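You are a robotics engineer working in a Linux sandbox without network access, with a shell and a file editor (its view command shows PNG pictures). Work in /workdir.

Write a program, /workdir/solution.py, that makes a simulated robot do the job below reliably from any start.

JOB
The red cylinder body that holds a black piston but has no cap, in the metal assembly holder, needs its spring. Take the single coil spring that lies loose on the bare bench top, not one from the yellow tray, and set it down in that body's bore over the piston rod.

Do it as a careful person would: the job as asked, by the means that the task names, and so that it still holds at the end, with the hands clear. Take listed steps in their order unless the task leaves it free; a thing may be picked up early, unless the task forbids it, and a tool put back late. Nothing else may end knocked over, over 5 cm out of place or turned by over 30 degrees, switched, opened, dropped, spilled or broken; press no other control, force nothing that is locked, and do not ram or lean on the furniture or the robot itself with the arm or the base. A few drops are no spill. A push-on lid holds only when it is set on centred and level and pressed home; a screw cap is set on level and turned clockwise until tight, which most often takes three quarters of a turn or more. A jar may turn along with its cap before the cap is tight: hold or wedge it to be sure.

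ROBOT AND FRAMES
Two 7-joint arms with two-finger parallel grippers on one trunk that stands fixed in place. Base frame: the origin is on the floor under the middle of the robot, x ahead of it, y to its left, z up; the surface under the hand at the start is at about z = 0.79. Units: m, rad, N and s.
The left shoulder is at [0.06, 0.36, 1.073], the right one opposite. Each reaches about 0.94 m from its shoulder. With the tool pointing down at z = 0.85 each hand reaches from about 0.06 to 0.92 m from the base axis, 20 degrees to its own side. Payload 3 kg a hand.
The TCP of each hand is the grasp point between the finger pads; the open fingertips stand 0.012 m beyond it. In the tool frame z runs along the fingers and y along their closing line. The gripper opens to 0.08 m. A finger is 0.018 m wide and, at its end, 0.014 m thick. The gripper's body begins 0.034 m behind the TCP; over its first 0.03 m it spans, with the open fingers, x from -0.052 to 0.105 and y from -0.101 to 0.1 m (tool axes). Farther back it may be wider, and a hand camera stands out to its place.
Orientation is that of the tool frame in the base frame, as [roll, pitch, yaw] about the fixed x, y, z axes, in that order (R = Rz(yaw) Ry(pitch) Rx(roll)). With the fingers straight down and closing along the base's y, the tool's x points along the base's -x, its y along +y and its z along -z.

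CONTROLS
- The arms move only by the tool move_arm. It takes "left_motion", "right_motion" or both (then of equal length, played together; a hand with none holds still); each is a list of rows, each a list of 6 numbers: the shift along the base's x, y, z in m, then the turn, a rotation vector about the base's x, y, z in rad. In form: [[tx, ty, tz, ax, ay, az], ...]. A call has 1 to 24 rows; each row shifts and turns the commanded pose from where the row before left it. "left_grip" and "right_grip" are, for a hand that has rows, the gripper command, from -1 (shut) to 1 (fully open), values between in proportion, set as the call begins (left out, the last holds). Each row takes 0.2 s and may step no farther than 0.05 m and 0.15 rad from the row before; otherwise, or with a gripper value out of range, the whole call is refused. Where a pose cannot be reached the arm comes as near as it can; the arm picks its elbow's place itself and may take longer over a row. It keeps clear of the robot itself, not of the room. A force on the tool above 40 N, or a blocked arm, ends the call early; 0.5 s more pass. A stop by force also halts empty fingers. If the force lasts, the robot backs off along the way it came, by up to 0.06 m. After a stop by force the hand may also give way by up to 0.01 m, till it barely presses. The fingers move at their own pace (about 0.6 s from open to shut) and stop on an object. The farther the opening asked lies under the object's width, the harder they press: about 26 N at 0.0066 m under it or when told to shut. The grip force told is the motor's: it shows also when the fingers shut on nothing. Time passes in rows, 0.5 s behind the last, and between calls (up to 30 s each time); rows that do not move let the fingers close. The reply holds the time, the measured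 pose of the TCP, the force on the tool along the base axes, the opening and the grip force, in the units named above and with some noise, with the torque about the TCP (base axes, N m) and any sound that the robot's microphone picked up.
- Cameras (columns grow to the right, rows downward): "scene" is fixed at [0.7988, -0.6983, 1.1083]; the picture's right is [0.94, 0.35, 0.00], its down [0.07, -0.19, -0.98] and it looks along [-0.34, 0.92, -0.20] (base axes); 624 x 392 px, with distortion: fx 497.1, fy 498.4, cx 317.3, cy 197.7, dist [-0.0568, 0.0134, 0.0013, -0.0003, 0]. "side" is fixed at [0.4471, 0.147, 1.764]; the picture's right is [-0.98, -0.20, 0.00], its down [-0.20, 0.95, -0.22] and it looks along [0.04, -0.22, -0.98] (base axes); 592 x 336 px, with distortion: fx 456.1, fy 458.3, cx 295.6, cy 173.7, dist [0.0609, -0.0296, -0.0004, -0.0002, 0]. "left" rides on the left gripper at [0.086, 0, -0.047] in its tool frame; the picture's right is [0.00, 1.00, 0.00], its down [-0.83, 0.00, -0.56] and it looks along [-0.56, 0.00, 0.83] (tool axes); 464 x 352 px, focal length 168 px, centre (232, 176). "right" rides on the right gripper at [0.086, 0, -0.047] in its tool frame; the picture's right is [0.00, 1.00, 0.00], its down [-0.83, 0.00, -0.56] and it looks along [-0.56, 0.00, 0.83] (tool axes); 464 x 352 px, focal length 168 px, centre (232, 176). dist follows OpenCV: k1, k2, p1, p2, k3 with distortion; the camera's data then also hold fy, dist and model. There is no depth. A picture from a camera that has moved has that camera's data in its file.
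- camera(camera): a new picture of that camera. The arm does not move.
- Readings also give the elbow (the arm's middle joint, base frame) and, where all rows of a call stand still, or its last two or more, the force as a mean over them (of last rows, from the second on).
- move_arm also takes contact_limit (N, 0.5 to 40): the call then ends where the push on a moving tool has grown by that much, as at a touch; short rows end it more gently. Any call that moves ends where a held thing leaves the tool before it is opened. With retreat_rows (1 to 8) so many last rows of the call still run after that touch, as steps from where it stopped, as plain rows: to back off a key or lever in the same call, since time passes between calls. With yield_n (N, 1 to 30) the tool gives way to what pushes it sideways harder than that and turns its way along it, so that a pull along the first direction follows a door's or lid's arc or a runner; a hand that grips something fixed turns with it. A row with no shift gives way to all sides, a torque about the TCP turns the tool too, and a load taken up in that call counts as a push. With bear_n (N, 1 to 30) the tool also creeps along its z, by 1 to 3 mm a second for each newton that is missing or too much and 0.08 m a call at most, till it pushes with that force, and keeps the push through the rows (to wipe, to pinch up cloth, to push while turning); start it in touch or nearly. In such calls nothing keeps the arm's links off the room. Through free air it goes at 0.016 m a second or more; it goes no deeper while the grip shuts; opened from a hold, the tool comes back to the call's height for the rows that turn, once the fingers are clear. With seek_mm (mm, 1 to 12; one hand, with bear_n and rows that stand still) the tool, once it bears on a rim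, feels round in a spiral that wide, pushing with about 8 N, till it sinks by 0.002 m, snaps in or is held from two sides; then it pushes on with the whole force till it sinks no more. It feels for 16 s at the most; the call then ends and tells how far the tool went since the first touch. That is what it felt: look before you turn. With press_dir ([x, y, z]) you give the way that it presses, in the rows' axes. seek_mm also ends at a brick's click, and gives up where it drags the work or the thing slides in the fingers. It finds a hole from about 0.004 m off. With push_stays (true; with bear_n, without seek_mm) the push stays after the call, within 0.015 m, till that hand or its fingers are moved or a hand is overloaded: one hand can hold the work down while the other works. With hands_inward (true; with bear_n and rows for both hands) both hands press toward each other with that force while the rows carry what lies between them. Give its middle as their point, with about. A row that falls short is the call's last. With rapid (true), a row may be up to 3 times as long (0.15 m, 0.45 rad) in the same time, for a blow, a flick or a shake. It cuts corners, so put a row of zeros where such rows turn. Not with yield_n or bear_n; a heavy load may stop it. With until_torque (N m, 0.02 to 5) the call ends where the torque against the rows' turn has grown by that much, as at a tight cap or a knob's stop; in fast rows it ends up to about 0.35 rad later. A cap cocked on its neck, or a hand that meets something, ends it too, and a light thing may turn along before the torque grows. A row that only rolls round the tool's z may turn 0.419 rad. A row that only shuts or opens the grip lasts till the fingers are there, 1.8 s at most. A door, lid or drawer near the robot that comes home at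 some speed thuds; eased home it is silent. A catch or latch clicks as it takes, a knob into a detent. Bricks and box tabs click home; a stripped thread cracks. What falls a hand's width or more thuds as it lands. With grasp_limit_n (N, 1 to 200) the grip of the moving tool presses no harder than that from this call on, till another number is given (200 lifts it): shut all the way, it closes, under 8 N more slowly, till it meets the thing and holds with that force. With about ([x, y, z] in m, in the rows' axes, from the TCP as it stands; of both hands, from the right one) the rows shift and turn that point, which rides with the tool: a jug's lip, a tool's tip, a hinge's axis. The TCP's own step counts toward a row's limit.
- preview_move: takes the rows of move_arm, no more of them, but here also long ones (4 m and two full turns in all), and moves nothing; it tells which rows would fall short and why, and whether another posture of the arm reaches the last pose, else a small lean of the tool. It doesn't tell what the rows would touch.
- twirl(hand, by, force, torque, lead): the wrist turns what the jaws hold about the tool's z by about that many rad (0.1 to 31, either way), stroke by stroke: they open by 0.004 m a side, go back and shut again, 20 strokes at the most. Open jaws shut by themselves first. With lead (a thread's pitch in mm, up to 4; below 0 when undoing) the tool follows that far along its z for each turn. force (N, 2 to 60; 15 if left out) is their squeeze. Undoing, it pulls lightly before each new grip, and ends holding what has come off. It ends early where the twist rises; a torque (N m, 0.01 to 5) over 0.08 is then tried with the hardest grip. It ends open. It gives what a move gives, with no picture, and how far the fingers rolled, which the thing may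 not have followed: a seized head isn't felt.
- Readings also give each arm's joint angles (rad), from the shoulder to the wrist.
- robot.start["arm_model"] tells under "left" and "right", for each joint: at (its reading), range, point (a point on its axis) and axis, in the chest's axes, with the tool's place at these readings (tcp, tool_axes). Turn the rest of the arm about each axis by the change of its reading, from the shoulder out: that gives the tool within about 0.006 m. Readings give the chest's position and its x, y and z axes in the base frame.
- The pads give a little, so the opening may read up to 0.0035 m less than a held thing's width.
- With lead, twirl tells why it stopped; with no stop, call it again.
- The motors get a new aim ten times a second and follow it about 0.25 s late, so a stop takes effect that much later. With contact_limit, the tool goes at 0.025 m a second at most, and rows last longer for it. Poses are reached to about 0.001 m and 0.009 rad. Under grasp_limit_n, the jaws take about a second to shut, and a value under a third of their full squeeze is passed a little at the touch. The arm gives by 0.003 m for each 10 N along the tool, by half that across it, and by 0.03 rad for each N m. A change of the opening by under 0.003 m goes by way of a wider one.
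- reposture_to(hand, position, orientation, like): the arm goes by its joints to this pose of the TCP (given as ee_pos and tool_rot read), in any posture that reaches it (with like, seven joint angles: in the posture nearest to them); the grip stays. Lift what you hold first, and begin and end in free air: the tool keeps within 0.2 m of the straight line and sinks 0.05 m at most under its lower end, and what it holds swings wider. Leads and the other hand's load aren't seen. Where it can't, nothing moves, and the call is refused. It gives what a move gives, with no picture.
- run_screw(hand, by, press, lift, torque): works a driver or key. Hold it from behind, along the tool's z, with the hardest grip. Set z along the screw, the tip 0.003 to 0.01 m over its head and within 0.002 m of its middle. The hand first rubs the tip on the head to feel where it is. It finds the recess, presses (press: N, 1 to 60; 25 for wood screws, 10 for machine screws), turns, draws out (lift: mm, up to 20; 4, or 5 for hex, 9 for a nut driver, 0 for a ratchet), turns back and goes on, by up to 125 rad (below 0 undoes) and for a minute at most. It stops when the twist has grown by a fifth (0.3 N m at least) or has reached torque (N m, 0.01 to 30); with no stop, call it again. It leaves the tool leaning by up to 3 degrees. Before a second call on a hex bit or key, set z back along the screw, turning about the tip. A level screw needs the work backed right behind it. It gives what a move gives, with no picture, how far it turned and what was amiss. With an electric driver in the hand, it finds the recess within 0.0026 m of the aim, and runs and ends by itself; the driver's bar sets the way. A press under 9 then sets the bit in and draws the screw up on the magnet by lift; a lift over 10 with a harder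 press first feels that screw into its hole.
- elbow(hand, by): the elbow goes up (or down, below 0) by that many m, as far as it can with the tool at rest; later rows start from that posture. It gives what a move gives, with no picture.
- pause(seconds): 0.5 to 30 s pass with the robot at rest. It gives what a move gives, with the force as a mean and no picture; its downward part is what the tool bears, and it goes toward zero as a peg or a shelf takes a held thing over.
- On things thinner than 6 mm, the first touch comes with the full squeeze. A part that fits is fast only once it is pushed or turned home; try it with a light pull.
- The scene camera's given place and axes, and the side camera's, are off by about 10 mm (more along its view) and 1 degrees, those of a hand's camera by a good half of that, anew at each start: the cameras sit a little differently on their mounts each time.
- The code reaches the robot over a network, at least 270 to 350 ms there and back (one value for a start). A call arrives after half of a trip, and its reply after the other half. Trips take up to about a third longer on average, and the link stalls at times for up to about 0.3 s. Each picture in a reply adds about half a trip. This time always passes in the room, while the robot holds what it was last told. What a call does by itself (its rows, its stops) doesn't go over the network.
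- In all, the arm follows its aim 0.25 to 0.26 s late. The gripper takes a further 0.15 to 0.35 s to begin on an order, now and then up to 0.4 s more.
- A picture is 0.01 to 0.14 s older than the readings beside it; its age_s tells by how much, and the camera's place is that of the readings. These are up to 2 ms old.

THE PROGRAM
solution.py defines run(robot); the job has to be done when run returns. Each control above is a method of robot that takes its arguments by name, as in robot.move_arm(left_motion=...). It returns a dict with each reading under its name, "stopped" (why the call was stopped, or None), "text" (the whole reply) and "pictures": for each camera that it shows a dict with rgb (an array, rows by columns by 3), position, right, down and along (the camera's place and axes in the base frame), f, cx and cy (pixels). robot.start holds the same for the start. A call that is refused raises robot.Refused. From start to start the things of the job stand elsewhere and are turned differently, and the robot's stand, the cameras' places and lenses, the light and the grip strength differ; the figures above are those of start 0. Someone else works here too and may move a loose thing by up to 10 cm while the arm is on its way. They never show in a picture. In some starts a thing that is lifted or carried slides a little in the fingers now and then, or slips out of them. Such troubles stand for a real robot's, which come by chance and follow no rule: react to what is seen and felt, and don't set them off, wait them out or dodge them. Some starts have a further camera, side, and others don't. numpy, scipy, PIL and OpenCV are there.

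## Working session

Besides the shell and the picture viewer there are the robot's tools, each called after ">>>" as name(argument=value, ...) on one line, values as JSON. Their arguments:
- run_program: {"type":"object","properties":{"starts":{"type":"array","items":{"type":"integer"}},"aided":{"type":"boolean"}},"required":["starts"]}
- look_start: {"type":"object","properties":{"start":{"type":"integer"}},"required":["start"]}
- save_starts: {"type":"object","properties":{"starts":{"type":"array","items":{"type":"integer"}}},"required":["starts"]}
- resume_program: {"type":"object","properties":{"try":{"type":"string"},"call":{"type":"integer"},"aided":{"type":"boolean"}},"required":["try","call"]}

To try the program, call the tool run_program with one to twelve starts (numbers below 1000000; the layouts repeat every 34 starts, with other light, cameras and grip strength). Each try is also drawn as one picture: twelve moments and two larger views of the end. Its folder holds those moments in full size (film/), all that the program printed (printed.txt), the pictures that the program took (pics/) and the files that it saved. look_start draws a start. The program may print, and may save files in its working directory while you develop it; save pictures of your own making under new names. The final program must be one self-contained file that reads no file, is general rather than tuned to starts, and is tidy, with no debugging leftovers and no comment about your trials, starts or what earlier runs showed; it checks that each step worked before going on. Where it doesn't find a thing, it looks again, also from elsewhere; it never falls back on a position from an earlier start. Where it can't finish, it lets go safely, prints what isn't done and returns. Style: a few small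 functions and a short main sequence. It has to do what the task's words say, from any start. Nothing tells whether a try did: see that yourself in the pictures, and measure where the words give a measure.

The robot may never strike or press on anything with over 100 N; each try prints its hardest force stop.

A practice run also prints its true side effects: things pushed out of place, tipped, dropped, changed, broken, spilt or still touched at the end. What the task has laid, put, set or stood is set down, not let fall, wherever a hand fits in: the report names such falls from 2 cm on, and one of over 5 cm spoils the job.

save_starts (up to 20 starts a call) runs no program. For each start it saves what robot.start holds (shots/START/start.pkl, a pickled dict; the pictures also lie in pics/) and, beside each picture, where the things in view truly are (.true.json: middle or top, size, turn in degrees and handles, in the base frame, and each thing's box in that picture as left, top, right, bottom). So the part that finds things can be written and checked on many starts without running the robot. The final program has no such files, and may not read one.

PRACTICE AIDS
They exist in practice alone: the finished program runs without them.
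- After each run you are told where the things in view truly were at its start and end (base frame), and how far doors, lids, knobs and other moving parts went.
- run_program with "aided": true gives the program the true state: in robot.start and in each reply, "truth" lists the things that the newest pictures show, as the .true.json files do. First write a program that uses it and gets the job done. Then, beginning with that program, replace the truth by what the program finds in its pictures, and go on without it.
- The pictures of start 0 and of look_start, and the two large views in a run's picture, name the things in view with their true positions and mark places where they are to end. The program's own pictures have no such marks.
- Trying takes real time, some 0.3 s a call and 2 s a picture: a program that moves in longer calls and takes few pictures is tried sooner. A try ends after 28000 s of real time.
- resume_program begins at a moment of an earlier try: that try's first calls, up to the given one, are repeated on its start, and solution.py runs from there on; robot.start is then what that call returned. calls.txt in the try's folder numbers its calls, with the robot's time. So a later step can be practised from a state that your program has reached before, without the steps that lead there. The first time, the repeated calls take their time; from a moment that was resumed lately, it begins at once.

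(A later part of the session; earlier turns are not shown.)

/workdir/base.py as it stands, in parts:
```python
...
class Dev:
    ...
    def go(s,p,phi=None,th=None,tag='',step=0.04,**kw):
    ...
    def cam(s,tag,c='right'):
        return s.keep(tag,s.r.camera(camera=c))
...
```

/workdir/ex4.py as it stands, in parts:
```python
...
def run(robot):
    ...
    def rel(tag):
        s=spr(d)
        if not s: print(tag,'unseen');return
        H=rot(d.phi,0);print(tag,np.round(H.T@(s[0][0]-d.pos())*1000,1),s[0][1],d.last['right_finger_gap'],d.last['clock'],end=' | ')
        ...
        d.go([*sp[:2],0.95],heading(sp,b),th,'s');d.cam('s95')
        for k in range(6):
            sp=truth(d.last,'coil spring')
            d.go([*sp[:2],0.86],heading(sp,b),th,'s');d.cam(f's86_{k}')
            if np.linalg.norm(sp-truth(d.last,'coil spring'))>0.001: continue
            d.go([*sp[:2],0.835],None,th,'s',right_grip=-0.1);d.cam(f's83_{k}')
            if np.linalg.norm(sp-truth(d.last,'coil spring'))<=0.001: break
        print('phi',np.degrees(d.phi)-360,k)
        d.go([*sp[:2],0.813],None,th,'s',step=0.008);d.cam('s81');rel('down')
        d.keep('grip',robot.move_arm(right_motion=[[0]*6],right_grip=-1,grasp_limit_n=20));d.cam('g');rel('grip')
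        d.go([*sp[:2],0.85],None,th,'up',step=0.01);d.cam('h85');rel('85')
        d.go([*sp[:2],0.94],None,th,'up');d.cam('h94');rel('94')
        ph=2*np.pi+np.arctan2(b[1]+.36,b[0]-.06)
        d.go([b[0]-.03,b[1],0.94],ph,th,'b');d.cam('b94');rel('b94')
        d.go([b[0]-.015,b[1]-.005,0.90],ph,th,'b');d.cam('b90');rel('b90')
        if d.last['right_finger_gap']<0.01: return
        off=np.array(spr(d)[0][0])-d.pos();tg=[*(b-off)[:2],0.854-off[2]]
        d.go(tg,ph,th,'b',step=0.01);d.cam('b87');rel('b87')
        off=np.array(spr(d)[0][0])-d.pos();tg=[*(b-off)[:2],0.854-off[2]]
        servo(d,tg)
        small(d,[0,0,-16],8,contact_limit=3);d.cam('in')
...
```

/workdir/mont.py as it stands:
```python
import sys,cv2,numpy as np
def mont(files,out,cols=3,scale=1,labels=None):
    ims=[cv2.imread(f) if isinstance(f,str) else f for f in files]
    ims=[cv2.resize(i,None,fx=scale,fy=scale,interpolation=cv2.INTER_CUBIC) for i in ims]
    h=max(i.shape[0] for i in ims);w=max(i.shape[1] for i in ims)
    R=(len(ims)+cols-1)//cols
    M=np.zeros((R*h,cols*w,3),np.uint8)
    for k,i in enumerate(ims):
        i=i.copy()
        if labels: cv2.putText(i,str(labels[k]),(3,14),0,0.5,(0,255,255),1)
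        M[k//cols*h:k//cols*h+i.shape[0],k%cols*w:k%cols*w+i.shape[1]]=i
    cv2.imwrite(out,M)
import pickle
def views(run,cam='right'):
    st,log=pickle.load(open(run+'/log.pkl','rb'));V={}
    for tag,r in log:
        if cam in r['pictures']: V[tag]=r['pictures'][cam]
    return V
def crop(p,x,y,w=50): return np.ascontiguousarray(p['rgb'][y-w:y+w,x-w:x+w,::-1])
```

>>> run_program(starts=[31,3,20,27,25,17,21,11,2,30], aided=true)

```text
start 31: the program ran to its end; ended at 41 s after 33 calls; force stops 0; side effects: none; picture: runs/006_start31/film.png
truly, at the start (base frame, m): coil spring middle [0.584, -0.121, 0.798], turned -122.0 degrees; holder body bore top [0.872, -0.045, 0.82], turned -90.0 degrees; wide-bore cylinder body middle [0.731, 0.318, 0.972], turned 10.0 degrees; workpiece pallet middle [0.784, 0.35, 0.947], turned -90.0 degrees; wide-bore cylinder body middle [0.872, -0.045, 0.829], turned -75.0 degrees; wide piston middle [0.873, -0.045, 0.831], turned -90.0 degrees; workpiece pallet middle [0.958, 0.35, 0.947], turned -90.0 degrees; cap feed button middle [0.64, -0.545, 0.84], slid to -0.0 (shut 0.0, open 0.004); fallen cylinder cap middle [0.766, -0.112, 0.795], turned -70.0 degrees; right clamp knob middle [0.97, 0.192, 0.805], turned to 0.0 degrees (shut 0.0, open 90.0); left clamp knob middle [0.963, 0.243, 0.805], turned to 0.0 degrees (shut 0.0, open 90.0); belt switch middle [0.703, -0.545, 0.849], turned to 0.0 degrees (shut -50.0, open 50.0); spring feed button middle [0.64, -0.597, 0.84], slid to -0.0 (shut 0.0, open 0.004); air valve middle [0.703, -0.609, 0.849], turned to 90.0 degrees (shut 0.0, open 90.0); spring shuttle middle [0.905, -0.264, 0.81], slid to 0.0 (shut 0.0, open 0.069); test button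 middle [0.64, -0.649, 0.84], slid to -0.0 (shut 0.0, open 0.004)
truly, at the end (base frame, m): coil spring middle [0.597, -0.073, 0.799], turned -110.0 degrees; holder body bore top [0.872, -0.045, 0.82], turned -90.0 degrees; wide-bore cylinder body middle [0.872, -0.045, 0.829], turned -75.0 degrees; wide piston middle [0.873, -0.045, 0.831], turned -90.0 degrees; fallen cylinder cap middle [0.766, -0.112, 0.795], turned -70.0 degrees; spring shuttle middle [0.905, -0.264, 0.81], slid to 0.0 (shut 0.0, open 0.069); right clamp knob middle [0.97, 0.192, 0.805], turned to 0.0 degrees (shut 0.0, open 90.0); left clamp knob middle [0.963, 0.243, 0.805], turned to 0.0 degrees (shut 0.0, open 90.0); cylinder cap middle [1.073, -0.303, 0.904], turned 169.0 degrees; cylinder cap middle [1.073, -0.303, 0.884], turned 95.0 degrees; cylinder cap middle [1.073, -0.303, 0.894], turned 132.0 degrees; cylinder cap middle [1.073, -0.303, 0.914], turned -154.0 degrees; cylinder cap middle [1.073, -0.303, 0.874], turned 58.0 degrees; cylinder cap middle [1.073, -0.303, 0.865], turned 21.0 degrees; wide-bore cylinder body middle [0.731, 0.318, 0.972], turned 10.0 degrees; cap pusher middle [1.073, -0.374, 0.835], slid to 0.0 (shut 0.0, open 0.07)
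truly, parts that move: cap feed button slides from 0 (shut) to 4 (open) mm: -0 at the start, -0 to -0 on the way, -0 at the end; right clamp knob turns from 0 (shut) to 90 (open) degrees: 0 at the start, 0 to 0 on the way, 0 at the end; left clamp knob turns from 0 (shut) to 90 (open) degrees: 0 at the start, 0 to 0 on the way, 0 at the end; belt switch turns from -50 (shut) to 50 (open) degrees: 0 at the start, 0 to 0 on the way, 0 at the end; spring feed button slides from 0 (shut) to 4 (open) mm: -0 at the start, -0 to -0 on the way, -0 at the end; air valve turns from 0 (shut) to 90 (open) degrees: 90 at the start, 90 to 90 on the way, 90 at the end; spring shuttle slides from 0 (shut) to 69 (open) mm: 0 at the start, 0 to 0 on the way, 0 at the end; test button slides from 0 (shut) to 4 (open) mm: -0 at the start, -0 to -0 on the way, -0 at the end
phi 10.0 0
down [ 0.2 -0.4 15.2] 0 0.0355 28.8 | grip [ 0.1  0.5 13.8] 0 0.0166 31.3 | 85 [ 0.5  0.2 14.6] 0 0.0166 33.3 | up stopped in row 3 (right hand): the held thing left the tool; the commanded pose is now the measured one
94 [ 21.8 -44.9 141.2] 90 0.0 36.0 | b94 [-239.2  -62.8  139.7] 90 0.0 38.7 | b90 [-250.8  -71.6  103.2] 90 0.0 40.5 |

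start 3: the program ran to its end; ended at 61 s after 45 calls; force stops 0; side effects: none; picture: runs/006_start3/film.png
truly, at the start (base frame, m): coil spring middle [0.304, -0.266, 0.798], turned -96.0 degrees; holder body bore top [0.772, -0.045, 0.82], turned -90.0 degrees; wide-bore cylinder body middle [0.772, -0.045, 0.829], turned -75.0 degrees; wide piston middle [0.773, -0.045, 0.831], turned -90.0 degrees; fallen cylinder cap middle [0.666, -0.112, 0.795], turned -70.0 degrees; wide-bore cylinder body middle [0.631, 0.318, 0.972], turned 10.0 degrees; workpiece pallet middle [0.684, 0.35, 0.947], turned -90.0 degrees; right clamp knob middle [0.87, 0.192, 0.805], turned to 0.0 degrees (shut 0.0, open 90.0); cap feed button middle [0.54, -0.545, 0.84], slid to -0.0 (shut 0.0, open 0.004); left clamp knob middle [0.863, 0.243, 0.805], turned to 0.0 degrees (shut 0.0, open 90.0); belt switch middle [0.603, -0.545, 0.849], turned to 0.0 degrees (shut -50.0, open 50.0); workpiece pallet middle [0.858, 0.35, 0.947], turned -90.0 degrees; spring shuttle middle [0.805, -0.264, 0.81], slid to 0.0 (shut 0.0, open 0.069); spring feed button middle [0.54, -0.597, 0.84], slid to -0.0 (shut 0.0, open 0.004); air valve middle [0.603, -0.609, 0.849], turned to 90.0 degrees (shut 0.0, open 90.0); test button middle [0.54, -0.649, 0.84], slid to -0.0 (shut 0.0, open 0.004)
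truly, at the end (base frame, m): coil spring middle [0.772, -0.044, 0.832], turned 8.0 degrees; holder body bore top [0.773, -0.045, 0.82], turned -90.0 degrees; wide-bore cylinder body middle [0.773, -0.045, 0.829], turned -75.0 degrees; wide piston middle [0.773, -0.045, 0.831], turned -90.0 degrees; fallen cylinder cap middle [0.666, -0.112, 0.795], turned -70.0 degrees; spring shuttle middle [0.805, -0.264, 0.81], slid to 0.0 (shut 0.0, open 0.069); right clamp knob middle [0.87, 0.192, 0.805], turned to 0.0 degrees (shut 0.0, open 90.0); left clamp knob middle [0.863, 0.243, 0.805], turned to 0.0 degrees (shut 0.0, open 90.0); cylinder cap middle [0.973, -0.303, 0.914], turned -154.0 degrees; cylinder cap middle [0.973, -0.303, 0.904], turned 169.0 degrees; cylinder cap middle [0.973, -0.303, 0.894], turned 132.0 degrees; cylinder cap middle [0.973, -0.303, 0.884], turned 95.0 degrees; cylinder cap middle [0.973, -0.303, 0.874], turned 58.0 degrees; wide-bore cylinder body middle [0.631, 0.318, 0.972], turned 10.0 degrees; cylinder cap middle [0.973, -0.303, 0.835], turned -90.0 degrees; workpiece pallet middle [0.684, 0.35, 0.947], turned -90.0 degrees
truly, parts that move: right clamp knob turns from 0 (shut) to 90 (open) degrees: 0 at the start, 0 to 0 on the way, 0 at the end; cap feed button slides from 0 (shut) to 4 (open) mm: -0 at the start, -0 to -0 on the way, -0 at the end; left clamp knob turns from 0 (shut) to 90 (open) degrees: 0 at the start, 0 to 0 on the way, 0 at the end; belt switch turns from -50 (shut) to 50 (open) degrees: 0 at the start, 0 to 0 on the way, 0 at the end; spring shuttle slides from 0 (shut) to 69 (open) mm: 0 at the start, 0 to 0 on the way, 0 at the end; spring feed button slides from 0 (shut) to 4 (open) mm: -0 at the start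, -0 to -0 on the way, -0 at the end; air valve turns from 0 (shut) to 90 (open) degrees: 90 at the start, 90 to 90 on the way, 90 at the end; test button slides from 0 (shut) to 4 (open) mm: -0 at the start, -0 to -0 on the way, -0 at the end
phi -80.0 0
down [-0.5 -0.2 15.7] 0 0.0353 32.9 | grip [-0.5 -0.2 14.6] 0 0.0166 35.6 | 85 [-0.7 -0.3 14.9] 1 0.0166 37.9 | 94 [ 0.2  0.1 15. ] 1 0.0166 40.0 | b94 [ 0.1 -0.3 15.8] 1 0.0166 44.2 | b90 [-0.5 -0.2 14.7] 0 0.0166 46.2 | b87 [-0.6 -0.2 14.6] 0 0.0166 48.5 | servo 3 [ 0.4  0.1 -0.2]
  small [  0   0 -16] moved [ -0.3   1.2 -11.5] [ 0.7727 -0.0436  0.8569] [0.4, -0.1, 0.0] 0.0166 17.3 stopped in row 8 (ri [([0.772, -0.044, 0.842], 0)]
[([0.772, -0.044, 0.832], 0)]

start 20: the program ran to its end; ended at 57 s after 45 calls; force stops 0; side effects: none; picture: runs/006_start20/film.png
truly, at the start (base frame, m): coil spring middle [0.277, 0.115, 0.798], turned -15.0 degrees; holder body bore top [0.773, 0.005, 0.82], turned -90.0 degrees; wide-bore cylinder body middle [0.631, 0.368, 0.972], turned 10.0 degrees; workpiece pallet middle [0.685, 0.4, 0.947], turned -90.0 degrees; fallen cylinder cap middle [0.666, -0.062, 0.795], turned -70.0 degrees; workpiece pallet middle [0.858, 0.4, 0.947], turned -90.0 degrees; wide-bore cylinder body middle [0.773, 0.005, 0.829], turned -75.0 degrees; wide piston middle [0.773, 0.005, 0.831], turned -90.0 degrees; spring shuttle middle [0.805, -0.214, 0.81], slid to 0.0 (shut 0.0, open 0.069); belt switch middle [0.603, -0.495, 0.849], turned to 0.0 degrees (shut -50.0, open 50.0); cap feed button middle [0.54, -0.495, 0.84], slid to -0.0 (shut 0.0, open 0.004); left clamp knob middle [0.863, 0.293, 0.805], turned to 0.0 degrees (shut 0.0, open 90.0); cylinder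 cap middle [0.973, -0.253, 0.914], turned -154.0 degrees
truly, at the end (base frame, m): coil spring middle [0.774, 0.005, 0.832], turned -51.0 degrees; holder body bore top [0.773, 0.005, 0.82], turned -90.0 degrees; wide-bore cylinder body middle [0.773, 0.005, 0.829], turned -75.0 degrees; wide piston middle [0.773, 0.005, 0.831], turned -90.0 degrees; fallen cylinder cap middle [0.666, -0.062, 0.795], turned -70.0 degrees; spring shuttle middle [0.805, -0.214, 0.81], slid to 0.0 (shut 0.0, open 0.069); right clamp knob middle [0.87, 0.242, 0.805], turned to 0.0 degrees (shut 0.0, open 90.0); left clamp knob middle [0.863, 0.293, 0.805], turned to 0.0 degrees (shut 0.0, open 90.0); cylinder cap middle [0.973, -0.253, 0.914], turned -154.0 degrees; cylinder cap middle [0.973, -0.253, 0.904], turned 169.0 degrees; cylinder cap middle [0.973, -0.253, 0.894], turned 132.0 degrees; cylinder cap middle [0.973, -0.253, 0.884], turned 95.0 degrees; cylinder cap middle [0.973, -0.253, 0.874], turned 58.0 degrees; cylinder cap middle [0.973, -0.253, 0.865], turned 21.0 degrees; wide-bore cylinder body middle [0.631, 0.368, 0.972], turned 10.0 degrees; workpiece pallet middle [0.685, 0.4, 0.947], turned -90.0 degrees
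truly, parts that move: spring shuttle slides from 0 (shut) to 69 (open) mm: 0 at the start, 0 to 0 on the way, 0 at the end; belt switch turns from -50 (shut) to 50 (open) degrees: 0 at the start, 0 to 0 on the way, 0 at the end; cap feed button slides from 0 (shut) to 4 (open) mm: -0 at the start, -0 to -0 on the way, -0 at the end; left clamp knob turns from 0 (shut) to 90 (open) degrees: 0 at the start, 0 to 0 on the way, 0 at the end; cap pusher slides from 0 (shut) to 70 (open) mm: 0 at the start, 0 to 0 on the way, 0 at the end; right clamp knob turns from 0 (shut) to 90 (open) degrees: 0 at the start, 0 to 0 on the way, 0 at the end
phi 65.0 0
down [-0.2  0.7 15.7] 0 0.0357 29.7 | grip [-0.4 -0.4 14.7] 0 0.0162 32.7 | 85 [-0.5  0.3 14.9] 0 0.0162 34.9 | 94 [-0.4 -0.7 15.5] 1 0.0162 37.0 | b94 [-0.1 -0.  16.6] 1 0.0162 40.8 | b90 [-1.1  0.6 16.5] 1 0.0162 42.6 | b87 [-1.2 -0.1 15.7] 1 0.0162 44.8 | servo 3 [ 0.3 -0.4  0.3]
  small [  0   0 -16] moved [ 1.   0.8 -6.2] [0.7754 0.0059 0.8638] [-0.7, 0.5, 1.2] 0.0162 20.4 stopped in row 6 (ri [([0.774, 0.006, 0.848], 1)]
[([0.774, 0.005, 0.832], 0)]

start 27: the program ran to its end; ended at 59 s after 47 calls; force stops 0; side effects: none; picture: runs/006_start27/film.png
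truly, at the start (base frame, m): coil spring middle [0.426, 0.159, 0.798], turned 116.0 degrees; holder body bore top [0.772, -0.045, 0.82], turned -90.0 degrees; wide-bore cylinder body middle [0.631, 0.318, 0.972], turned 10.0 degrees; workpiece pallet middle [0.684, 0.35, 0.947], turned -90.0 degrees; fallen cylinder cap middle [0.666, -0.112, 0.795], turned -70.0 degrees; spring shuttle middle [0.805, -0.264, 0.81], slid to 0.0 (shut 0.0, open 0.069); wide-bore cylinder body middle [0.772, -0.045, 0.829], turned -75.0 degrees; wide piston middle [0.773, -0.045, 0.831], turned -90.0 degrees; cap feed button middle [0.54, -0.545, 0.84], slid to -0.0 (shut 0.0, open 0.004); belt switch middle [0.603, -0.545, 0.849], turned to 0.0 degrees (shut -50.0, open 50.0); spring feed button middle [0.54, -0.597, 0.84], slid to -0.0 (shut 0.0, open 0.004); air valve middle [0.603, -0.609, 0.849], turned to 90.0 degrees (shut 0.0, open 90.0); workpiece pallet middle [0.858, 0.35, 0.947], turned -90.0 degrees
truly, at the end (base frame, m): coil spring middle [0.773, -0.044, 0.832], turned 130.0 degrees; holder body bore top [0.773, -0.045, 0.82], turned -90.0 degrees; wide-bore cylinder body middle [0.773, -0.045, 0.829], turned -75.0 degrees; wide piston middle [0.773, -0.045, 0.831], turned -90.0 degrees; fallen cylinder cap middle [0.666, -0.112, 0.795], turned -70.0 degrees; spring shuttle middle [0.805, -0.264, 0.81], slid to 0.0 (shut 0.0, open 0.069); right clamp knob middle [0.87, 0.192, 0.805], turned to 0.0 degrees (shut 0.0, open 90.0); left clamp knob middle [0.863, 0.243, 0.805], turned to 0.0 degrees (shut 0.0, open 90.0); cylinder cap middle [0.973, -0.303, 0.914], turned -154.0 degrees; cylinder cap middle [0.973, -0.303, 0.904], turned 169.0 degrees; cylinder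 cap middle [0.973, -0.303, 0.894], turned 132.0 degrees; cylinder cap middle [0.973, -0.303, 0.884], turned 95.0 degrees; cylinder cap middle [0.973, -0.303, 0.874], turned 58.0 degrees; cylinder cap middle [0.973, -0.303, 0.865], turned 21.0 degrees; cylinder cap middle [0.973, -0.303, 0.855], turned -16.0 degrees; wide-bore cylinder body middle [0.631, 0.318, 0.972], turned 10.0 degrees
truly, parts that move: spring shuttle slides from 0 (shut) to 69 (open) mm: 0 at the start, 0 to 0 on the way, 0 at the end; cap feed button slides from 0 (shut) to 4 (open) mm: -0 at the start, -0 to -0 on the way, -0 at the end; belt switch turns from -50 (shut) to 50 (open) degrees: 0 at the start, 0 to 0 on the way, 0 at the end; spring feed button slides from 0 (shut) to 4 (open) mm: -0 at the start, -0 to -0 on the way, -0 at the end; air valve turns from 0 (shut) to 90 (open) degrees: 90 at the start, 90 to 90 on the way, 90 at the end; right clamp knob turns from 0 (shut) to 90 (open) degrees: 0 at the start, 0 to 0 on the way, 0 at the end; left clamp knob turns from 0 (shut) to 90 (open) degrees: 0 at the start, 0 to 0 on the way, 0 at the end; cap pusher slides from 0 (shut) to 70 (open) mm: 0 at the start, 0 to 0 on the way, 0 at the end
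phi 10.0 0
down [ 0.7  1.1 15.4] 0 0.0354 30.0 | grip [ 1.  -0.  14.4] 0 0.0163 32.7 | 85 [ 1.  -0.2 15.2] 1 0.0163 34.8 | 94 [ 1.6  0.8 13.9] 1 0.0163 36.7 | b94 [ 0.7  1.  14.3] 1 0.0163 40.0 | b90 [ 0.7  0.1 15.6] 0 0.0163 41.8 | b87 [ 0.8  0.4 15.1] 1 0.0163 44.0 | servo 5 [-0.1 -0.4  0.1]
  small [  0   0 -16] moved [  0.1   0.5 -12.2] [ 0.7711 -0.0449  0.857 ] [-0.8, -0.4, 0.0] 0.0163 17.6 stopped in row 8 (ri [([0.772, -0.045, 0.842], 1)]
[([0.773, -0.044, 0.832], 0)]

start 25: the program ran to its end; ended at 65 s after 52 calls; force stops 0; side effects: none; picture: runs/006_start25/film.png
truly, at the start (base frame, m): coil spring middle [0.559, -0.329, 0.798], turned -112.0 degrees; holder body bore top [0.872, -0.045, 0.82], turned -90.0 degrees; cap feed button middle [0.64, -0.545, 0.84], slid to -0.0 (shut 0.0, open 0.004); spring feed button middle [0.64, -0.597, 0.84], slid to -0.0 (shut 0.0, open 0.004); belt switch middle [0.703, -0.545, 0.849], turned to 0.0 degrees (shut -50.0, open 50.0); test button middle [0.64, -0.649, 0.84], slid to -0.0 (shut 0.0, open 0.004); air valve middle [0.703, -0.609, 0.849], turned to 90.0 degrees (shut 0.0, open 90.0); reset button middle [0.64, -0.701, 0.84], slid to -0.0 (shut 0.0, open 0.004); main switch middle [0.703, -0.673, 0.849], turned to 90.0 degrees (shut 0.0, open 90.0); wide-bore cylinder body middle [0.731, 0.318, 0.972], turned 10.0 degrees
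truly, at the end (base frame, m): coil spring middle [0.872, -0.045, 0.832], turned -60.0 degrees; holder body bore top [0.873, -0.045, 0.82], turned -90.0 degrees; wide-bore cylinder body middle [0.873, -0.045, 0.829], turned -75.0 degrees; wide piston middle [0.873, -0.045, 0.831], turned -90.0 degrees; fallen cylinder cap middle [0.766, -0.112, 0.795], turned -70.0 degrees; spring shuttle middle [0.905, -0.264, 0.81], slid to 0.0 (shut 0.0, open 0.069); right clamp knob middle [0.97, 0.192, 0.805], turned to 0.0 degrees (shut 0.0, open 90.0); left clamp knob middle [0.963, 0.243, 0.805], turned to 0.0 degrees (shut 0.0, open 90.0); cylinder cap middle [1.073, -0.303, 0.914], turned -154.0 degrees; cylinder cap middle [1.073, -0.303, 0.904], turned 169.0 degrees; cylinder cap middle [1.073, -0.303, 0.894], turned 132.0 degrees; wide-bore cylinder body middle [0.731, 0.318, 0.972], turned 10.0 degrees; cylinder cap middle [1.073, -0.303, 0.835], turned -90.0 degrees; workpiece pallet middle [0.784, 0.35, 0.947], turned -90.0 degrees; workpiece pallet middle [0.958, 0.35, 0.947], turned -90.0 degrees; cap pusher middle [1.073, -0.374, 0.835], slid to 0.0 (shut 0.0, open 0.07)
truly, parts that move: cap feed button slides from 0 (shut) to 4 (open) mm: -0 at the start, -0 to -0 on the way, -0 at the end; spring feed button slides from 0 (shut) to 4 (open) mm: -0 at the start, -0 to -0 on the way, -0 at the end; belt switch turns from -50 (shut) to 50 (open) degrees: 0 at the start, 0 to 0 on the way, 0 at the end; test button slides from 0 (shut) to 4 (open) mm: -0 at the start, -0 to -0 on the way, -0 at the end; air valve turns from 0 (shut) to 90 (open) degrees: 90 at the start, 90 to 90 on the way, 90 at the end; reset button slides from 0 (shut) to 4 (open) mm: -0 at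 the start, -0 to -0 on the way, -0 at the end; main switch turns from 0 (shut) to 90 (open) degrees: 90 at the start, 90 to 90 on the way, 90 at the end; spring shuttle slides from 0 (shut) to 69 (open) mm: 0 at the start, 0 to 0 on the way, 0 at the end
phi -30.0 1
down [-1.  -0.2 15.3] 0 0.0363 31.1 | grip [-1.  -0.3 14.2] 0 0.0166 34.8 | 85 [-1.2 -0.1 15.2] 1 0.0166 36.9 | 94 [-0.8 -0.2 14.3] 1 0.0166 38.8 | b94 [-1.3  0.7 14.9] 0 0.0166 42.4 | b90 [-0.5 -0.1 15.1] 1 0.0166 44.2 | b87 [-1.1  0.2 14.8] 0 0.0166 46.3 | servo 7 [ 0.7  0.6 -0.3]
  small [  0   0 -16] moved [ -0.7  -0.9 -11.5] [ 0.873  -0.0447  0.857 ] [-0.3, 0.6, 1.0] 0.0166 17.5 stopped in row 8 (ri [([0.872, -0.045, 0.842], 0)]
[([0.872, -0.045, 0.832], 0)]

start 17: the program ran to its end; ended at 56 s after 44 calls; force stops 0; side effects: none; picture: runs/006_start17/film.png
truly, at the start (base frame, m): coil spring middle [0.402, -0.316, 0.798], turned -46.0 degrees; holder body bore top [0.872, -0.045, 0.82], turned -90.0 degrees; cap feed button middle [0.64, -0.545, 0.84], slid to -0.0 (shut 0.0, open 0.004); belt switch middle [0.703, -0.545, 0.849], turned to 0.0 degrees (shut -50.0, open 50.0); spring feed button middle [0.64, -0.597, 0.84], slid to -0.0 (shut 0.0, open 0.004); air valve middle [0.703, -0.609, 0.849], turned to 90.0 degrees (shut 0.0, open 90.0); test button middle [0.64, -0.649, 0.84], slid to -0.0 (shut 0.0, open 0.004); main switch middle [0.703, -0.673, 0.849], turned to 90.0 degrees (shut 0.0, open 90.0); reset button middle [0.64, -0.701, 0.84], slid to -0.0 (shut 0.0, open 0.004); emergency stop middle [0.698, -0.753, 0.862], slid to 0.0 (shut 0.0, open 0.008); tester guard lid middle [0.823, -0.67, 0.849], turned to -0.0 degrees (shut 0.0, open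 100.0); wide-bore cylinder body middle [0.731, 0.318, 0.972], turned 10.0 degrees
truly, at the end (base frame, m): coil spring middle [0.871, -0.045, 0.832], turned 35.0 degrees; holder body bore top [0.872, -0.044, 0.82], turned -90.0 degrees; wide-bore cylinder body middle [0.872, -0.044, 0.829], turned -75.0 degrees; wide piston middle [0.872, -0.044, 0.831], turned -90.0 degrees; fallen cylinder cap middle [0.766, -0.112, 0.795], turned -70.0 degrees; spring shuttle middle [0.905, -0.264, 0.81], slid to 0.0 (shut 0.0, open 0.069); right clamp knob middle [0.97, 0.192, 0.805], turned to 0.0 degrees (shut 0.0, open 90.0); left clamp knob middle [0.963, 0.243, 0.805], turned to 0.0 degrees (shut 0.0, open 90.0); cylinder cap middle [1.073, -0.304, 0.914], turned -154.0 degrees; cylinder cap middle [1.073, -0.303, 0.904], turned 169.0 degrees; cylinder cap middle [1.073, -0.304, 0.894], turned 132.0 degrees; wide-bore cylinder body middle [0.731, 0.318, 0.972], turned 10.0 degrees; workpiece pallet middle [0.785, 0.35, 0.947], turned -90.0 degrees; workpiece pallet middle [0.958, 0.35, 0.947], turned -90.0 degrees
truly, parts that move: cap feed button slides from 0 (shut) to 4 (open) mm: -0 at the start, -0 to -0 on the way, -0 at the end; belt switch turns from -50 (shut) to 50 (open) degrees: 0 at the start, 0 to 0 on the way, 0 at the end; spring feed button slides from 0 (shut) to 4 (open) mm: -0 at the start, -0 to -0 on the way, -0 at the end; air valve turns from 0 (shut) to 90 (open) degrees: 90 at the start, 90 to 90 on the way, 90 at the end; test button slides from 0 (shut) to 4 (open) mm: -0 at the start, -0 to -0 on the way, -0 at the end; main switch turns from 0 (shut) to 90 (open) degrees: 90 at the start, 90 to 90 on the way, 90 at the end; reset button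 slides from 0 (shut) to 4 (open) mm: -0 at the start, -0 to -0 on the way, -0 at the end; emergency stop slides from 0 (shut) to 8 (open) mm: 0 at the start, 0 to 0 on the way, 0 at the end
phi -65.00000000000006 0
down [-1.  -1.  14.4] 0 0.0361 29.4 | grip [-1.5  0.2 13.4] 0 0.0165 32.1 | 85 [-1.3  0.7 13.7] 1 0.0165 34.3 | 94 [-0.9 -0.4 16.3] 1 0.0163 36.3 | b94 [-1.8 -0.8 17.1] 3 0.0163 40.1 | b90 [-2.3  0.3 16.4] 3 0.0163 41.8 | b87 [-1.4  0.4 17.5] 2 0.0163 44.4 | servo 2 [0.3 0.3 0.3]
  small [  0   0 -16] moved [  0.5  -0.8 -14.8] [ 0.8739 -0.0446  0.857 ] [-0.4, 0.1, 0.9] 0.0163 21.7 stopped in row 8 (ri [([0.872, -0.045, 0.839], 2)]
[([0.871, -0.045, 0.832], 0)]

start 21: the program ran to its end; ended at 62 s after 47 calls; force stops 0; side effects: none; picture: runs/006_start21/film.png
truly, at the start (base frame, m): coil spring middle [0.289, 0.033, 0.798], turned -70.0 degrees; holder body bore top [0.822, -0.045, 0.82], turned -90.0 degrees; wide-bore cylinder body middle [0.681, 0.318, 0.972], turned 10.0 degrees; workpiece pallet middle [0.735, 0.35, 0.947], turned -90.0 degrees; fallen cylinder cap middle [0.716, -0.112, 0.795], turned -70.0 degrees; wide-bore cylinder body middle [0.822, -0.045, 0.829], turned -75.0 degrees; wide piston middle [0.822, -0.045, 0.831], turned -90.0 degrees; spring shuttle middle [0.855, -0.264, 0.81], slid to 0.0 (shut 0.0, open 0.069)
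truly, at the end (base frame, m): coil spring middle [0.823, -0.044, 0.832], turned -81.0 degrees; holder body bore top [0.822, -0.045, 0.82], turned -90.0 degrees; wide-bore cylinder body middle [0.822, -0.045, 0.829], turned -75.0 degrees; wide piston middle [0.822, -0.045, 0.831], turned -90.0 degrees; fallen cylinder cap middle [0.716, -0.112, 0.795], turned -70.0 degrees; spring shuttle middle [0.855, -0.264, 0.81], slid to 0.0 (shut 0.0, open 0.069); right clamp knob middle [0.92, 0.192, 0.805], turned to 0.0 degrees (shut 0.0, open 90.0); left clamp knob middle [0.913, 0.243, 0.805], turned to 0.0 degrees (shut 0.0, open 90.0); cylinder cap middle [1.023, -0.304, 0.914], turned -154.0 degrees; cylinder cap middle [1.023, -0.303, 0.904], turned 169.0 degrees; cylinder cap middle [1.023, -0.304, 0.894], turned 132.0 degrees; cylinder cap middle [1.023, -0.303, 0.884], turned 95.0 degrees; wide-bore cylinder body middle [0.681, 0.318, 0.972], turned 10.0 degrees; workpiece pallet middle [0.735, 0.35, 0.947], turned -90.0 degrees; workpiece pallet middle [0.908, 0.35, 0.947], turned -90.0 degrees; cap pusher middle [1.023, -0.375, 0.835], slid to 0.0 (shut 0.0, open 0.07)
truly, parts that move: spring shuttle slides from 0 (shut) to 69 (open) mm: 0 at the start, 0 to 0 on the way, 0 at the end; right clamp knob turns from 0 (shut) to 90 (open) degrees: 0 at the start, 0 to 0 on the way, 0 at the end; left clamp knob turns from 0 (shut) to 90 (open) degrees: 0 at the start, 0 to 0 on the way, 0 at the end; cap pusher slides from 0 (shut) to 70 (open) mm: 0 at the start, 0 to 0 on the way, 0 at the end
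phi 30.0 2
down [-0.6  0.5 15.2] 0 0.0363 36.2 | grip [-0.6  0.2 14.4] 0 0.0166 39.1 | 85 [-0.8  0.2 15.4] 0 0.0166 41.3 | 94 [-1.   0.5 14.7] 1 0.0166 43.4 | b94 [-0.8  0.2 14.7] 0 0.0166 48.0 | b90 [-1.  -0.6 15.2] 0 0.0166 49.7 | b87 [-0.2  0.5 14.5] 0 0.0166 51.8 | servo 1 [ 0.3  0.  -0.4]
  small [  0   0 -16] moved [  1.1   0.7 -11. ] [ 0.8234 -0.0438  0.8571] [0.3, 1.0, -0.4] 0.0166 17.4 stopped in row 8 (ri [([0.823, -0.044, 0.842], 0)]
[([0.823, -0.044, 0.832], 0)]

start 11: the program ran to its end; ended at 56 s after 43 calls; force stops 0; side effects: none; picture: runs/006_start11/film.png
truly, at the start (base frame, m): coil spring middle [0.468, -0.14, 0.798], turned -33.0 degrees; holder body bore top [0.772, -0.045, 0.82], turned -90.0 degrees; wide-bore cylinder body middle [0.631, 0.318, 0.972], turned 10.0 degrees; belt switch middle [0.603, -0.545, 0.849], turned to 0.0 degrees (shut -50.0, open 50.0); workpiece pallet middle [0.684, 0.35, 0.947], turned -90.0 degrees; cap feed button middle [0.54, -0.545, 0.84], slid to -0.0 (shut 0.0, open 0.004); spring feed button middle [0.54, -0.597, 0.84], slid to -0.0 (shut 0.0, open 0.004); air valve middle [0.603, -0.609, 0.849], turned to 90.0 degrees (shut 0.0, open 90.0); test button middle [0.54, -0.649, 0.84], slid to -0.0 (shut 0.0, open 0.004); main switch middle [0.603, -0.673, 0.849], turned to 90.0 degrees (shut 0.0, open 90.0); spring shuttle middle [0.805, -0.264, 0.81], slid to 0.0 (shut 0.0, open 0.069); reset button middle [0.54, -0.701, 0.84], slid to -0.0 (shut 0.0, open 0.004); tester guard lid middle [0.724, -0.67, 0.849], turned to -0.0 degrees (shut 0.0, open 100.0); fallen cylinder cap middle [0.666, -0.112, 0.795], turned -70.0 degrees; wide-bore cylinder body middle [0.772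, -0.045, 0.829], turned -75.0 degrees; wide piston middle [0.773, -0.045, 0.831], turned -90.0 degrees
truly, at the end (base frame, m): coil spring middle [0.773, -0.044, 0.832], turned -5.0 degrees; holder body bore top [0.772, -0.044, 0.82], turned -91.0 degrees; wide-bore cylinder body middle [0.772, -0.044, 0.829], turned -76.0 degrees; wide piston middle [0.772, -0.044, 0.831], turned -90.0 degrees; fallen cylinder cap middle [0.666, -0.112, 0.795], turned -70.0 degrees; spring shuttle middle [0.805, -0.264, 0.81], slid to 0.0 (shut 0.0, open 0.069); right clamp knob middle [0.87, 0.192, 0.805], turned to 0.0 degrees (shut 0.0, open 90.0); left clamp knob middle [0.863, 0.243, 0.805], turned to 0.0 degrees (shut 0.0, open 90.0); wide-bore cylinder body middle [0.631, 0.318, 0.972], turned 10.0 degrees; workpiece pallet middle [0.684, 0.35, 0.947], turned -90.0 degrees; workpiece pallet middle [0.858, 0.35, 0.947], turned -90.0 degrees; cap pusher middle [0.973, -0.374, 0.835], slid to 0.0 (shut 0.0, open 0.07)
truly, parts that move: belt switch turns from -50 (shut) to 50 (open) degrees: 0 at the start, 0 to 0 on the way, 0 at the end; cap feed button slides from 0 (shut) to 4 (open) mm: -0 at the start, -0 to -0 on the way, -0 at the end; spring feed button slides from 0 (shut) to 4 (open) mm: -0 at the start, -0 to -0 on the way, -0 at the end; air valve turns from 0 (shut) to 90 (open) degrees: 90 at the start, 90 to 90 on the way, 90 at the end; test button slides from 0 (shut) to 4 (open) mm: -0 at the start, -0 to -0 on the way, -0 at the end; main switch turns from 0 (shut) to 90 (open) degrees: 90 at the start, 90 to 90 on the way, 90 at the end; spring shuttle slides from 0 (shut) to 69 (open) mm: 0 at the start, 0 to 0 on the way, 0 at the end; reset button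 slides from 0 (shut) to 4 (open) mm: -0 at the start, -0 to -0 on the way, -0 at the end
phi -5.0 0
down [-0.1  1.  14.5] 0 0.0364 30.6 | grip [-0.2  0.  13.8] 0 0.0161 33.2 | 85 [-0.3  0.1 14.1] 1 0.0161 35.6 | 94 [ 0.3 -0.3 13.7] 0 0.0161 37.7 | b94 [-0.3  0.3 15.1] 1 0.0161 40.9 | b90 [ 0.4  0.2 14.7] 0 0.0161 42.9 | b87 [-0.1  0.4 13.8] 0 0.0161 45.2 | servo 1 [0.  0.  0.1]
  small [  0   0 -16] moved [  0.2  -0.2 -10.9] [ 0.7721 -0.0448  0.857 ] [0.0, 0.4, 1.1] 0.0161 17.9 stopped in row 7 (ri [([0.772, -0.045, 0.843], 0)]
[([0.773, -0.044, 0.832], 0)]

start 2: the program ran to its end; ended at 43 s after 33 calls; force stops 0; side effects: none; picture: runs/006_start2/film.png
truly, at the start (base frame, m): coil spring middle [0.512, -0.059, 0.798], turned -2.0 degrees; holder body bore top [0.822, -0.045, 0.82], turned -90.0 degrees; wide-bore cylinder body middle [0.681, 0.318, 0.972], turned 10.0 degrees; workpiece pallet middle [0.735, 0.35, 0.947], turned -90.0 degrees; cap feed button middle [0.59, -0.545, 0.84], slid to -0.0 (shut 0.0, open 0.004); workpiece pallet middle [0.908, 0.35, 0.947], turned -90.0 degrees; fallen cylinder cap middle [0.716, -0.112, 0.795], turned -70.0 degrees; wide-bore cylinder body middle [0.822, -0.045, 0.829], turned -75.0 degrees; wide piston middle [0.822, -0.045, 0.831], turned -90.0 degrees; belt switch middle [0.653, -0.545, 0.849], turned to 0.0 degrees (shut -50.0, open 50.0); left clamp knob middle [0.913, 0.243, 0.805], turned to 0.0 degrees (shut 0.0, open 90.0); right clamp knob middle [0.92, 0.192, 0.805], turned to 0.0 degrees (shut 0.0, open 90.0); spring feed button middle [0.59, -0.597, 0.84], slid to -0.0 (shut 0.0, open 0.004); air valve middle [0.653, -0.609, 0.849], turned to 90.0 degrees (shut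 0.0, open 90.0); spring shuttle middle [0.855, -0.264, 0.81], slid to 0.0 (shut 0.0, open 0.069)
truly, at the end (base frame, m): coil spring middle [0.412, -0.078, 0.798], turned -1.0 degrees; holder body bore top [0.822, -0.045, 0.82], turned -90.0 degrees; wide-bore cylinder body middle [0.822, -0.045, 0.829], turned -75.0 degrees; wide piston middle [0.822, -0.045, 0.831], turned -90.0 degrees; fallen cylinder cap middle [0.716, -0.112, 0.795], turned -70.0 degrees; spring shuttle middle [0.855, -0.264, 0.81], slid to 0.0 (shut 0.0, open 0.069); right clamp knob middle [0.92, 0.192, 0.805], turned to 0.0 degrees (shut 0.0, open 90.0); left clamp knob middle [0.913, 0.243, 0.805], turned to 0.0 degrees (shut 0.0, open 90.0); cylinder cap middle [1.023, -0.303, 0.904], turned 169.0 degrees; cylinder cap middle [1.023, -0.304, 0.894], turned 132.0 degrees; cylinder cap middle [1.023, -0.304, 0.914], turned -154.0 degrees; cap pusher middle [1.023, -0.375, 0.835], slid to 0.0 (shut 0.0, open 0.07); wide-bore cylinder body middle [0.681, 0.318, 0.972], turned 10.0 degrees; workpiece pallet middle [0.735, 0.35, 0.947], turned -90.0 degrees; workpiece pallet middle [0.908, 0.35, 0.947], turned -90.0 degrees
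truly, parts that move: cap feed button slides from 0 (shut) to 4 (open) mm: -0 at the start, -0 to -0 on the way, -0 at the end; belt switch turns from -50 (shut) to 50 (open) degrees: 0 at the start, 0 to 0 on the way, 0 at the end; left clamp knob turns from 0 (shut) to 90 (open) degrees: 0 at the start, 0 to 0 on the way, 0 at the end; right clamp knob turns from 0 (shut) to 90 (open) degrees: 0 at the start, 0 to 0 on the way, 0 at the end; spring feed button slides from 0 (shut) to 4 (open) mm: -0 at the start, -0 to -0 on the way, -0 at the end; air valve turns from 0 (shut) to 90 (open) degrees: 90 at the start, 90 to 90 on the way, 90 at the end; spring shuttle slides from 0 (shut) to 69 (open) mm: 0 at the start, 0 to 0 on the way, 0 at the end; cap pusher slides from 0 (shut) to 70 (open) mm: 0 at the start, 0 to 0 on the way, 0 at the end
phi 10.0 0
down [ 0.9  0.9 14.8] 0 0.0357 29.5 | grip [ 0.9 -0.1 13.8] 0 0.0167 32.2 | 85 [ 0.8  0.2 13.5] 0 0.0167 34.5 | up stopped in row 3 (right hand): the held thing left the tool; the commanded pose is now the measured one
94 [-102.5    2.   142.4] 0 0.0002 37.5 | b94 [-363.4 -114.4  142. ] 0 0.0002 40.3 | b90 [-375.3 -125.6  100.7] 0 0.0002 42.2 |

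start 30: the program ran to its end; ended at 54 s after 44 calls; force stops 0; side effects: none; picture: runs/006_start30/film.png
truly, at the start (base frame, m): coil spring middle [0.324, -0.044, 0.798], turned 5.0 degrees; holder body bore top [0.773, 0.005, 0.82], turned -90.0 degrees; wide-bore cylinder body middle [0.631, 0.368, 0.972], turned 10.0 degrees; workpiece pallet middle [0.685, 0.4, 0.947], turned -90.0 degrees; spring shuttle middle [0.805, -0.214, 0.81], slid to 0.0 (shut 0.0, open 0.069); belt switch middle [0.603, -0.495, 0.849], turned to 0.0 degrees (shut -50.0, open 50.0); fallen cylinder cap middle [0.666, -0.062, 0.795], turned -70.0 degrees; cap feed button middle [0.54, -0.495, 0.84], slid to -0.0 (shut 0.0, open 0.004); cylinder cap middle [0.973, -0.253, 0.914], turned -154.0 degrees; cylinder cap middle [0.973, -0.253, 0.904], turned 169.0 degrees; cylinder cap middle [0.973, -0.253, 0.894], turned 132.0 degrees; cylinder cap middle [0.973, -0.253, 0.884], turned 95.0 degrees; cylinder cap middle [0.973, -0.253, 0.874], turned 58.0 degrees; wide-bore cylinder body middle [0.773, 0.005, 0.829], turned -75.0 degrees; wide piston middle [0.773, 0.005, 0.831], turned -90.0 degrees; air valve middle [0.603, -0.559, 0.849], turned to 90.0 degrees (shut 0.0, open 90.0)
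truly, at the end (base frame, m): coil spring middle [0.774, 0.006, 0.832], turned 82.0 degrees; holder body bore top [0.773, 0.006, 0.82], turned -90.0 degrees; wide-bore cylinder body middle [0.773, 0.006, 0.829], turned -75.0 degrees; wide piston middle [0.773, 0.006, 0.831], turned -90.0 degrees; fallen cylinder cap middle [0.666, -0.062, 0.795], turned -70.0 degrees; spring shuttle middle [0.805, -0.214, 0.81], slid to 0.0 (shut 0.0, open 0.069); right clamp knob middle [0.87, 0.242, 0.805], turned to 0.0 degrees (shut 0.0, open 90.0); left clamp knob middle [0.863, 0.293, 0.805], turned to 0.0 degrees (shut 0.0, open 90.0); cylinder cap middle [0.973, -0.253, 0.914], turned -154.0 degrees; cylinder cap middle [0.973, -0.253, 0.904], turned 169.0 degrees; cylinder cap middle [0.973, -0.253, 0.894], turned 132.0 degrees; cylinder cap middle [0.973, -0.253, 0.884], turned 95.0 degrees; cylinder cap middle [0.973, -0.253, 0.874], turned 58.0 degrees; cylinder cap middle [0.973, -0.253, 0.865], turned 21.0 degrees; wide-bore cylinder body middle [0.631, 0.368, 0.972], turned 10.0 degrees; workpiece pallet middle [0.685, 0.4, 0.947], turned -90.0 degrees
truly, parts that move: spring shuttle slides from 0 (shut) to 69 (open) mm: 0 at the start, 0 to 0 on the way, 0 at the end; belt switch turns from -50 (shut) to 50 (open) degrees: 0 at the start, 0 to 0 on the way, 0 at the end; cap feed button slides from 0 (shut) to 4 (open) mm: -0 at the start, -0 to -0 on the way, -0 at the end; air valve turns from 0 (shut) to 90 (open) degrees: 90 at the start, 90 to 90 on the way, 90 at the end; cap pusher slides from 0 (shut) to 70 (open) mm: 0 at the start, 0 to 0 on the way, 0 at the end; right clamp knob turns from 0 (shut) to 90 (open) degrees: 0 at the start, 0 to 0 on the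 way, 0 at the end; left clamp knob turns from 0 (shut) to 90 (open) degrees: 0 at the start, 0 to 0 on the way, 0 at the end
phi -45.0 0
down [-0.6  0.2 15.7] 0 0.0365 28.8 | grip [-0.8  0.1 14.6] 0 0.0165 31.0 | 85 [-0.5 -0.5 14.6] 1 0.0165 33.1 | 94 [-0.8 -0.1 15.8] 0 0.0165 34.9 | b94 [-0.7  0.5 15.1] 1 0.0165 39.1 | b90 [-0.8 -0.1 15.6] 0 0.0165 41.5 | b87 [-0.9  0.6 15.7] 1 0.0165 43.6 | servo 2 [-0.2 -0.1  0.1]
  small [  0   0 -16] moved [ 1.6  1.  -7.4] [0.7749 0.0068 0.8624] [-0.6, 0.1, 0.2] 0.0165 18.1 stopped in row 6 (ri [([0.774, 0.007, 0.847], 1)]
[([0.774, 0.006, 0.832], 0)]
```

```bash
cd /workdir; python -c "
from mont import *
for s in (31,2):
    st,log=pickle.load(open(f'runs/006_start{s}/log.pkl','rb'))
    for t,r in log:
        if r['stopped']: print([l for l in r['text'].split('\n') if not l.startswith(('left','chest'))]); print([(x['centre'],x['tilt']) for x in r['truth'] if x['name']=='coil spring'])
A=views('runs/006_start31');B=views('runs/006_start2');C=views('runs/006_start17')
f=lambda p:np.ascontiguousarray(p['rgb'][...,::-1])
mont([f(A['s81']),f(A['h85']),f(A['h94']),f(B['h85']),f(B['h94']),f(C['b94'])],'v/a.png',3,1.3)
"
```

```text
['clock: 36.0', 'right_ee_pos: [0.5833, -0.121, 0.9402]', 'right_tool_rot: [-3.14, -0.485, 0.176]', 'right_ft_force: [-0.2, -0.4, -0.6]', 'right_wrist_torque: [0.02, -0.01, -0.02]', 'right_finger_gap: 0.0', 'right_finger_force: 0.1', 'right_joint angles: [0.115, 0.18, 0.241, 2.37, -0.799, 0.166, -2.213]', 'right_elbow: [0.1923, -0.3243, 1.371]', "right joints allow a turn about the tool's z of: [5.76, -1.571]", 'stopped in row 3 (right hand): the held thing left the tool; the commanded pose is now the measured one']
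[([0.597, -0.073, 0.799], 90)]
['clock: 37.5', 'right_ee_pos: [0.5126, -0.0582, 0.9404]', 'right_tool_rot: [3.133, -0.482, 0.182]', 'right_ft_force: [-0.3, 0.4, -0.2]', 'right_wrist_torque: [0.0, 0.01, 0.03]', 'right_finger_gap: 0.0002', 'right_finger_force: 10.2', 'right_joint angles: [0.155, 0.106, 0.374, 2.436, -0.944, 0.248, -1.92]', 'right_elbow: [0.1611, -0.3138, 1.3796]', "right joints allow a turn about the tool's z of: [4.014, -1.745]", 'stopped in row 3 (right hand): the held thing left the tool; the commanded pose is now the measured one']
[([0.412, -0.078, 0.798], 0)]
```

View /workdir/v/a.png

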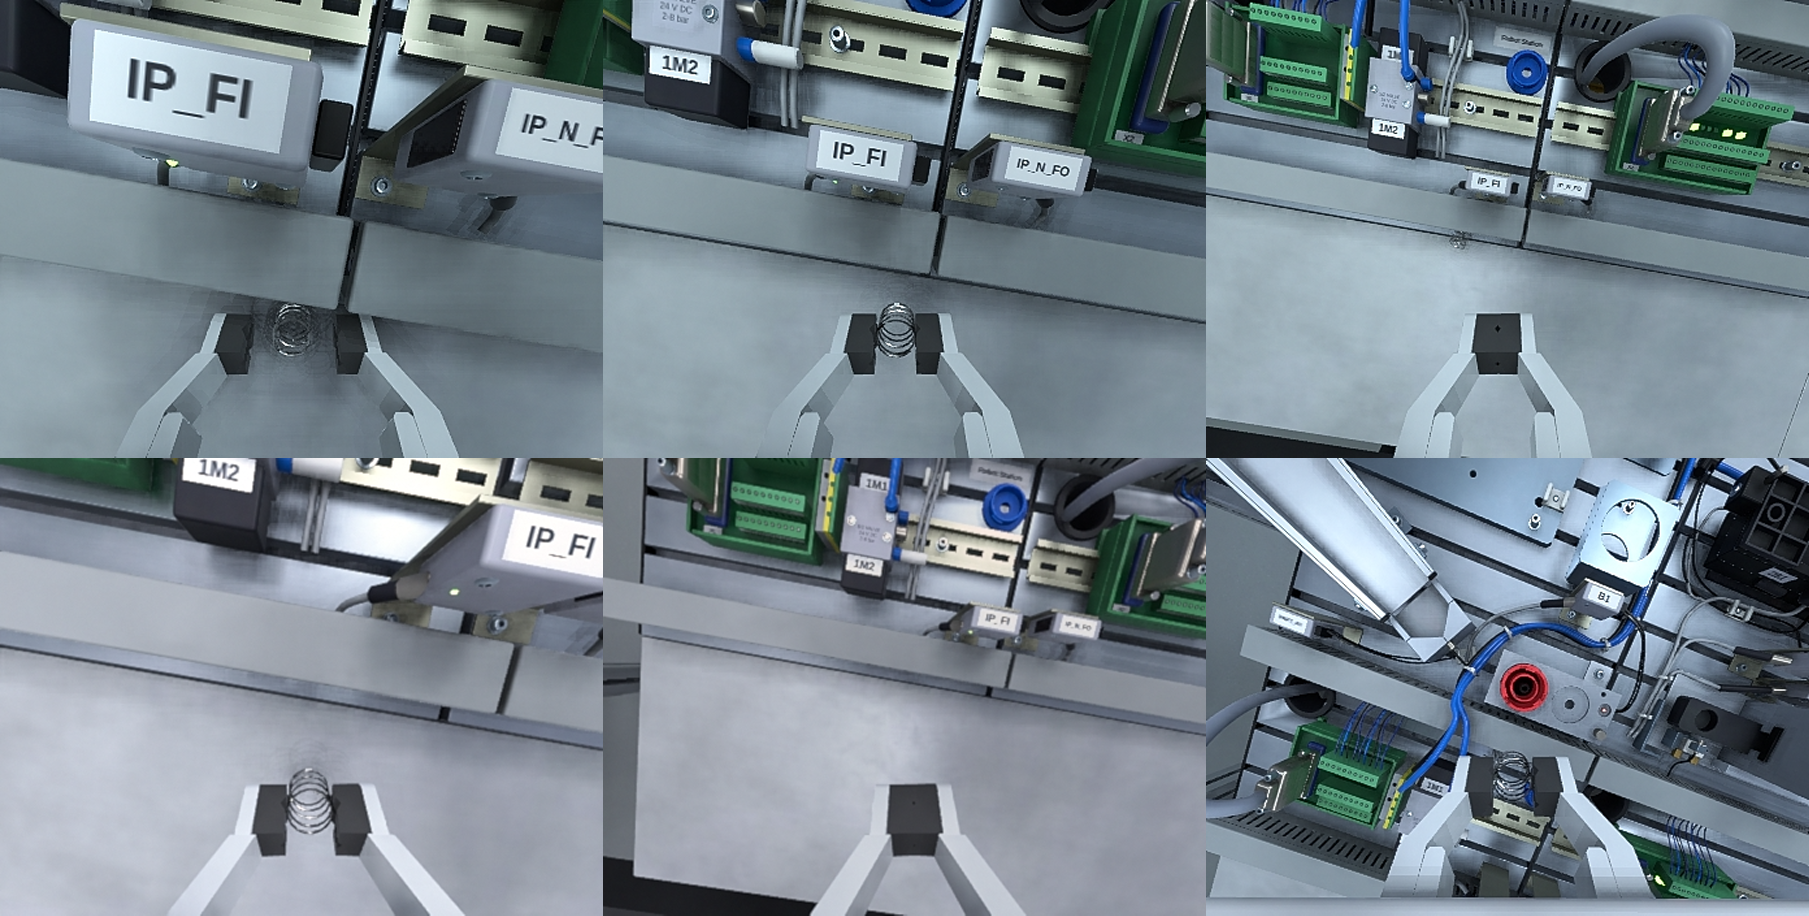

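```bash
cd /workdir; python - <<'E'
s=open('ex4.py').read()
s=s.replace("d.go([*sp[:2],0.813]","d.go([*sp[:2],0.808]")
s=s.replace("""        d.go([*sp[:2],0.94],None,th,'up');d.cam('h94');rel('94')
""","""        for z in np.arange(0.865,0.95,0.015):
            d.go([*sp[:2],z],None,th,'up',step=0.005);d.cam('h%d'%round(z*100));rel('%.3f'%z)
            if d.last['right_finger_gap']<0.01: return
""")
open('ex5.py','w').write(s)
E
cat base.py ex5.py > solution.py
```

```text
(no output)
```

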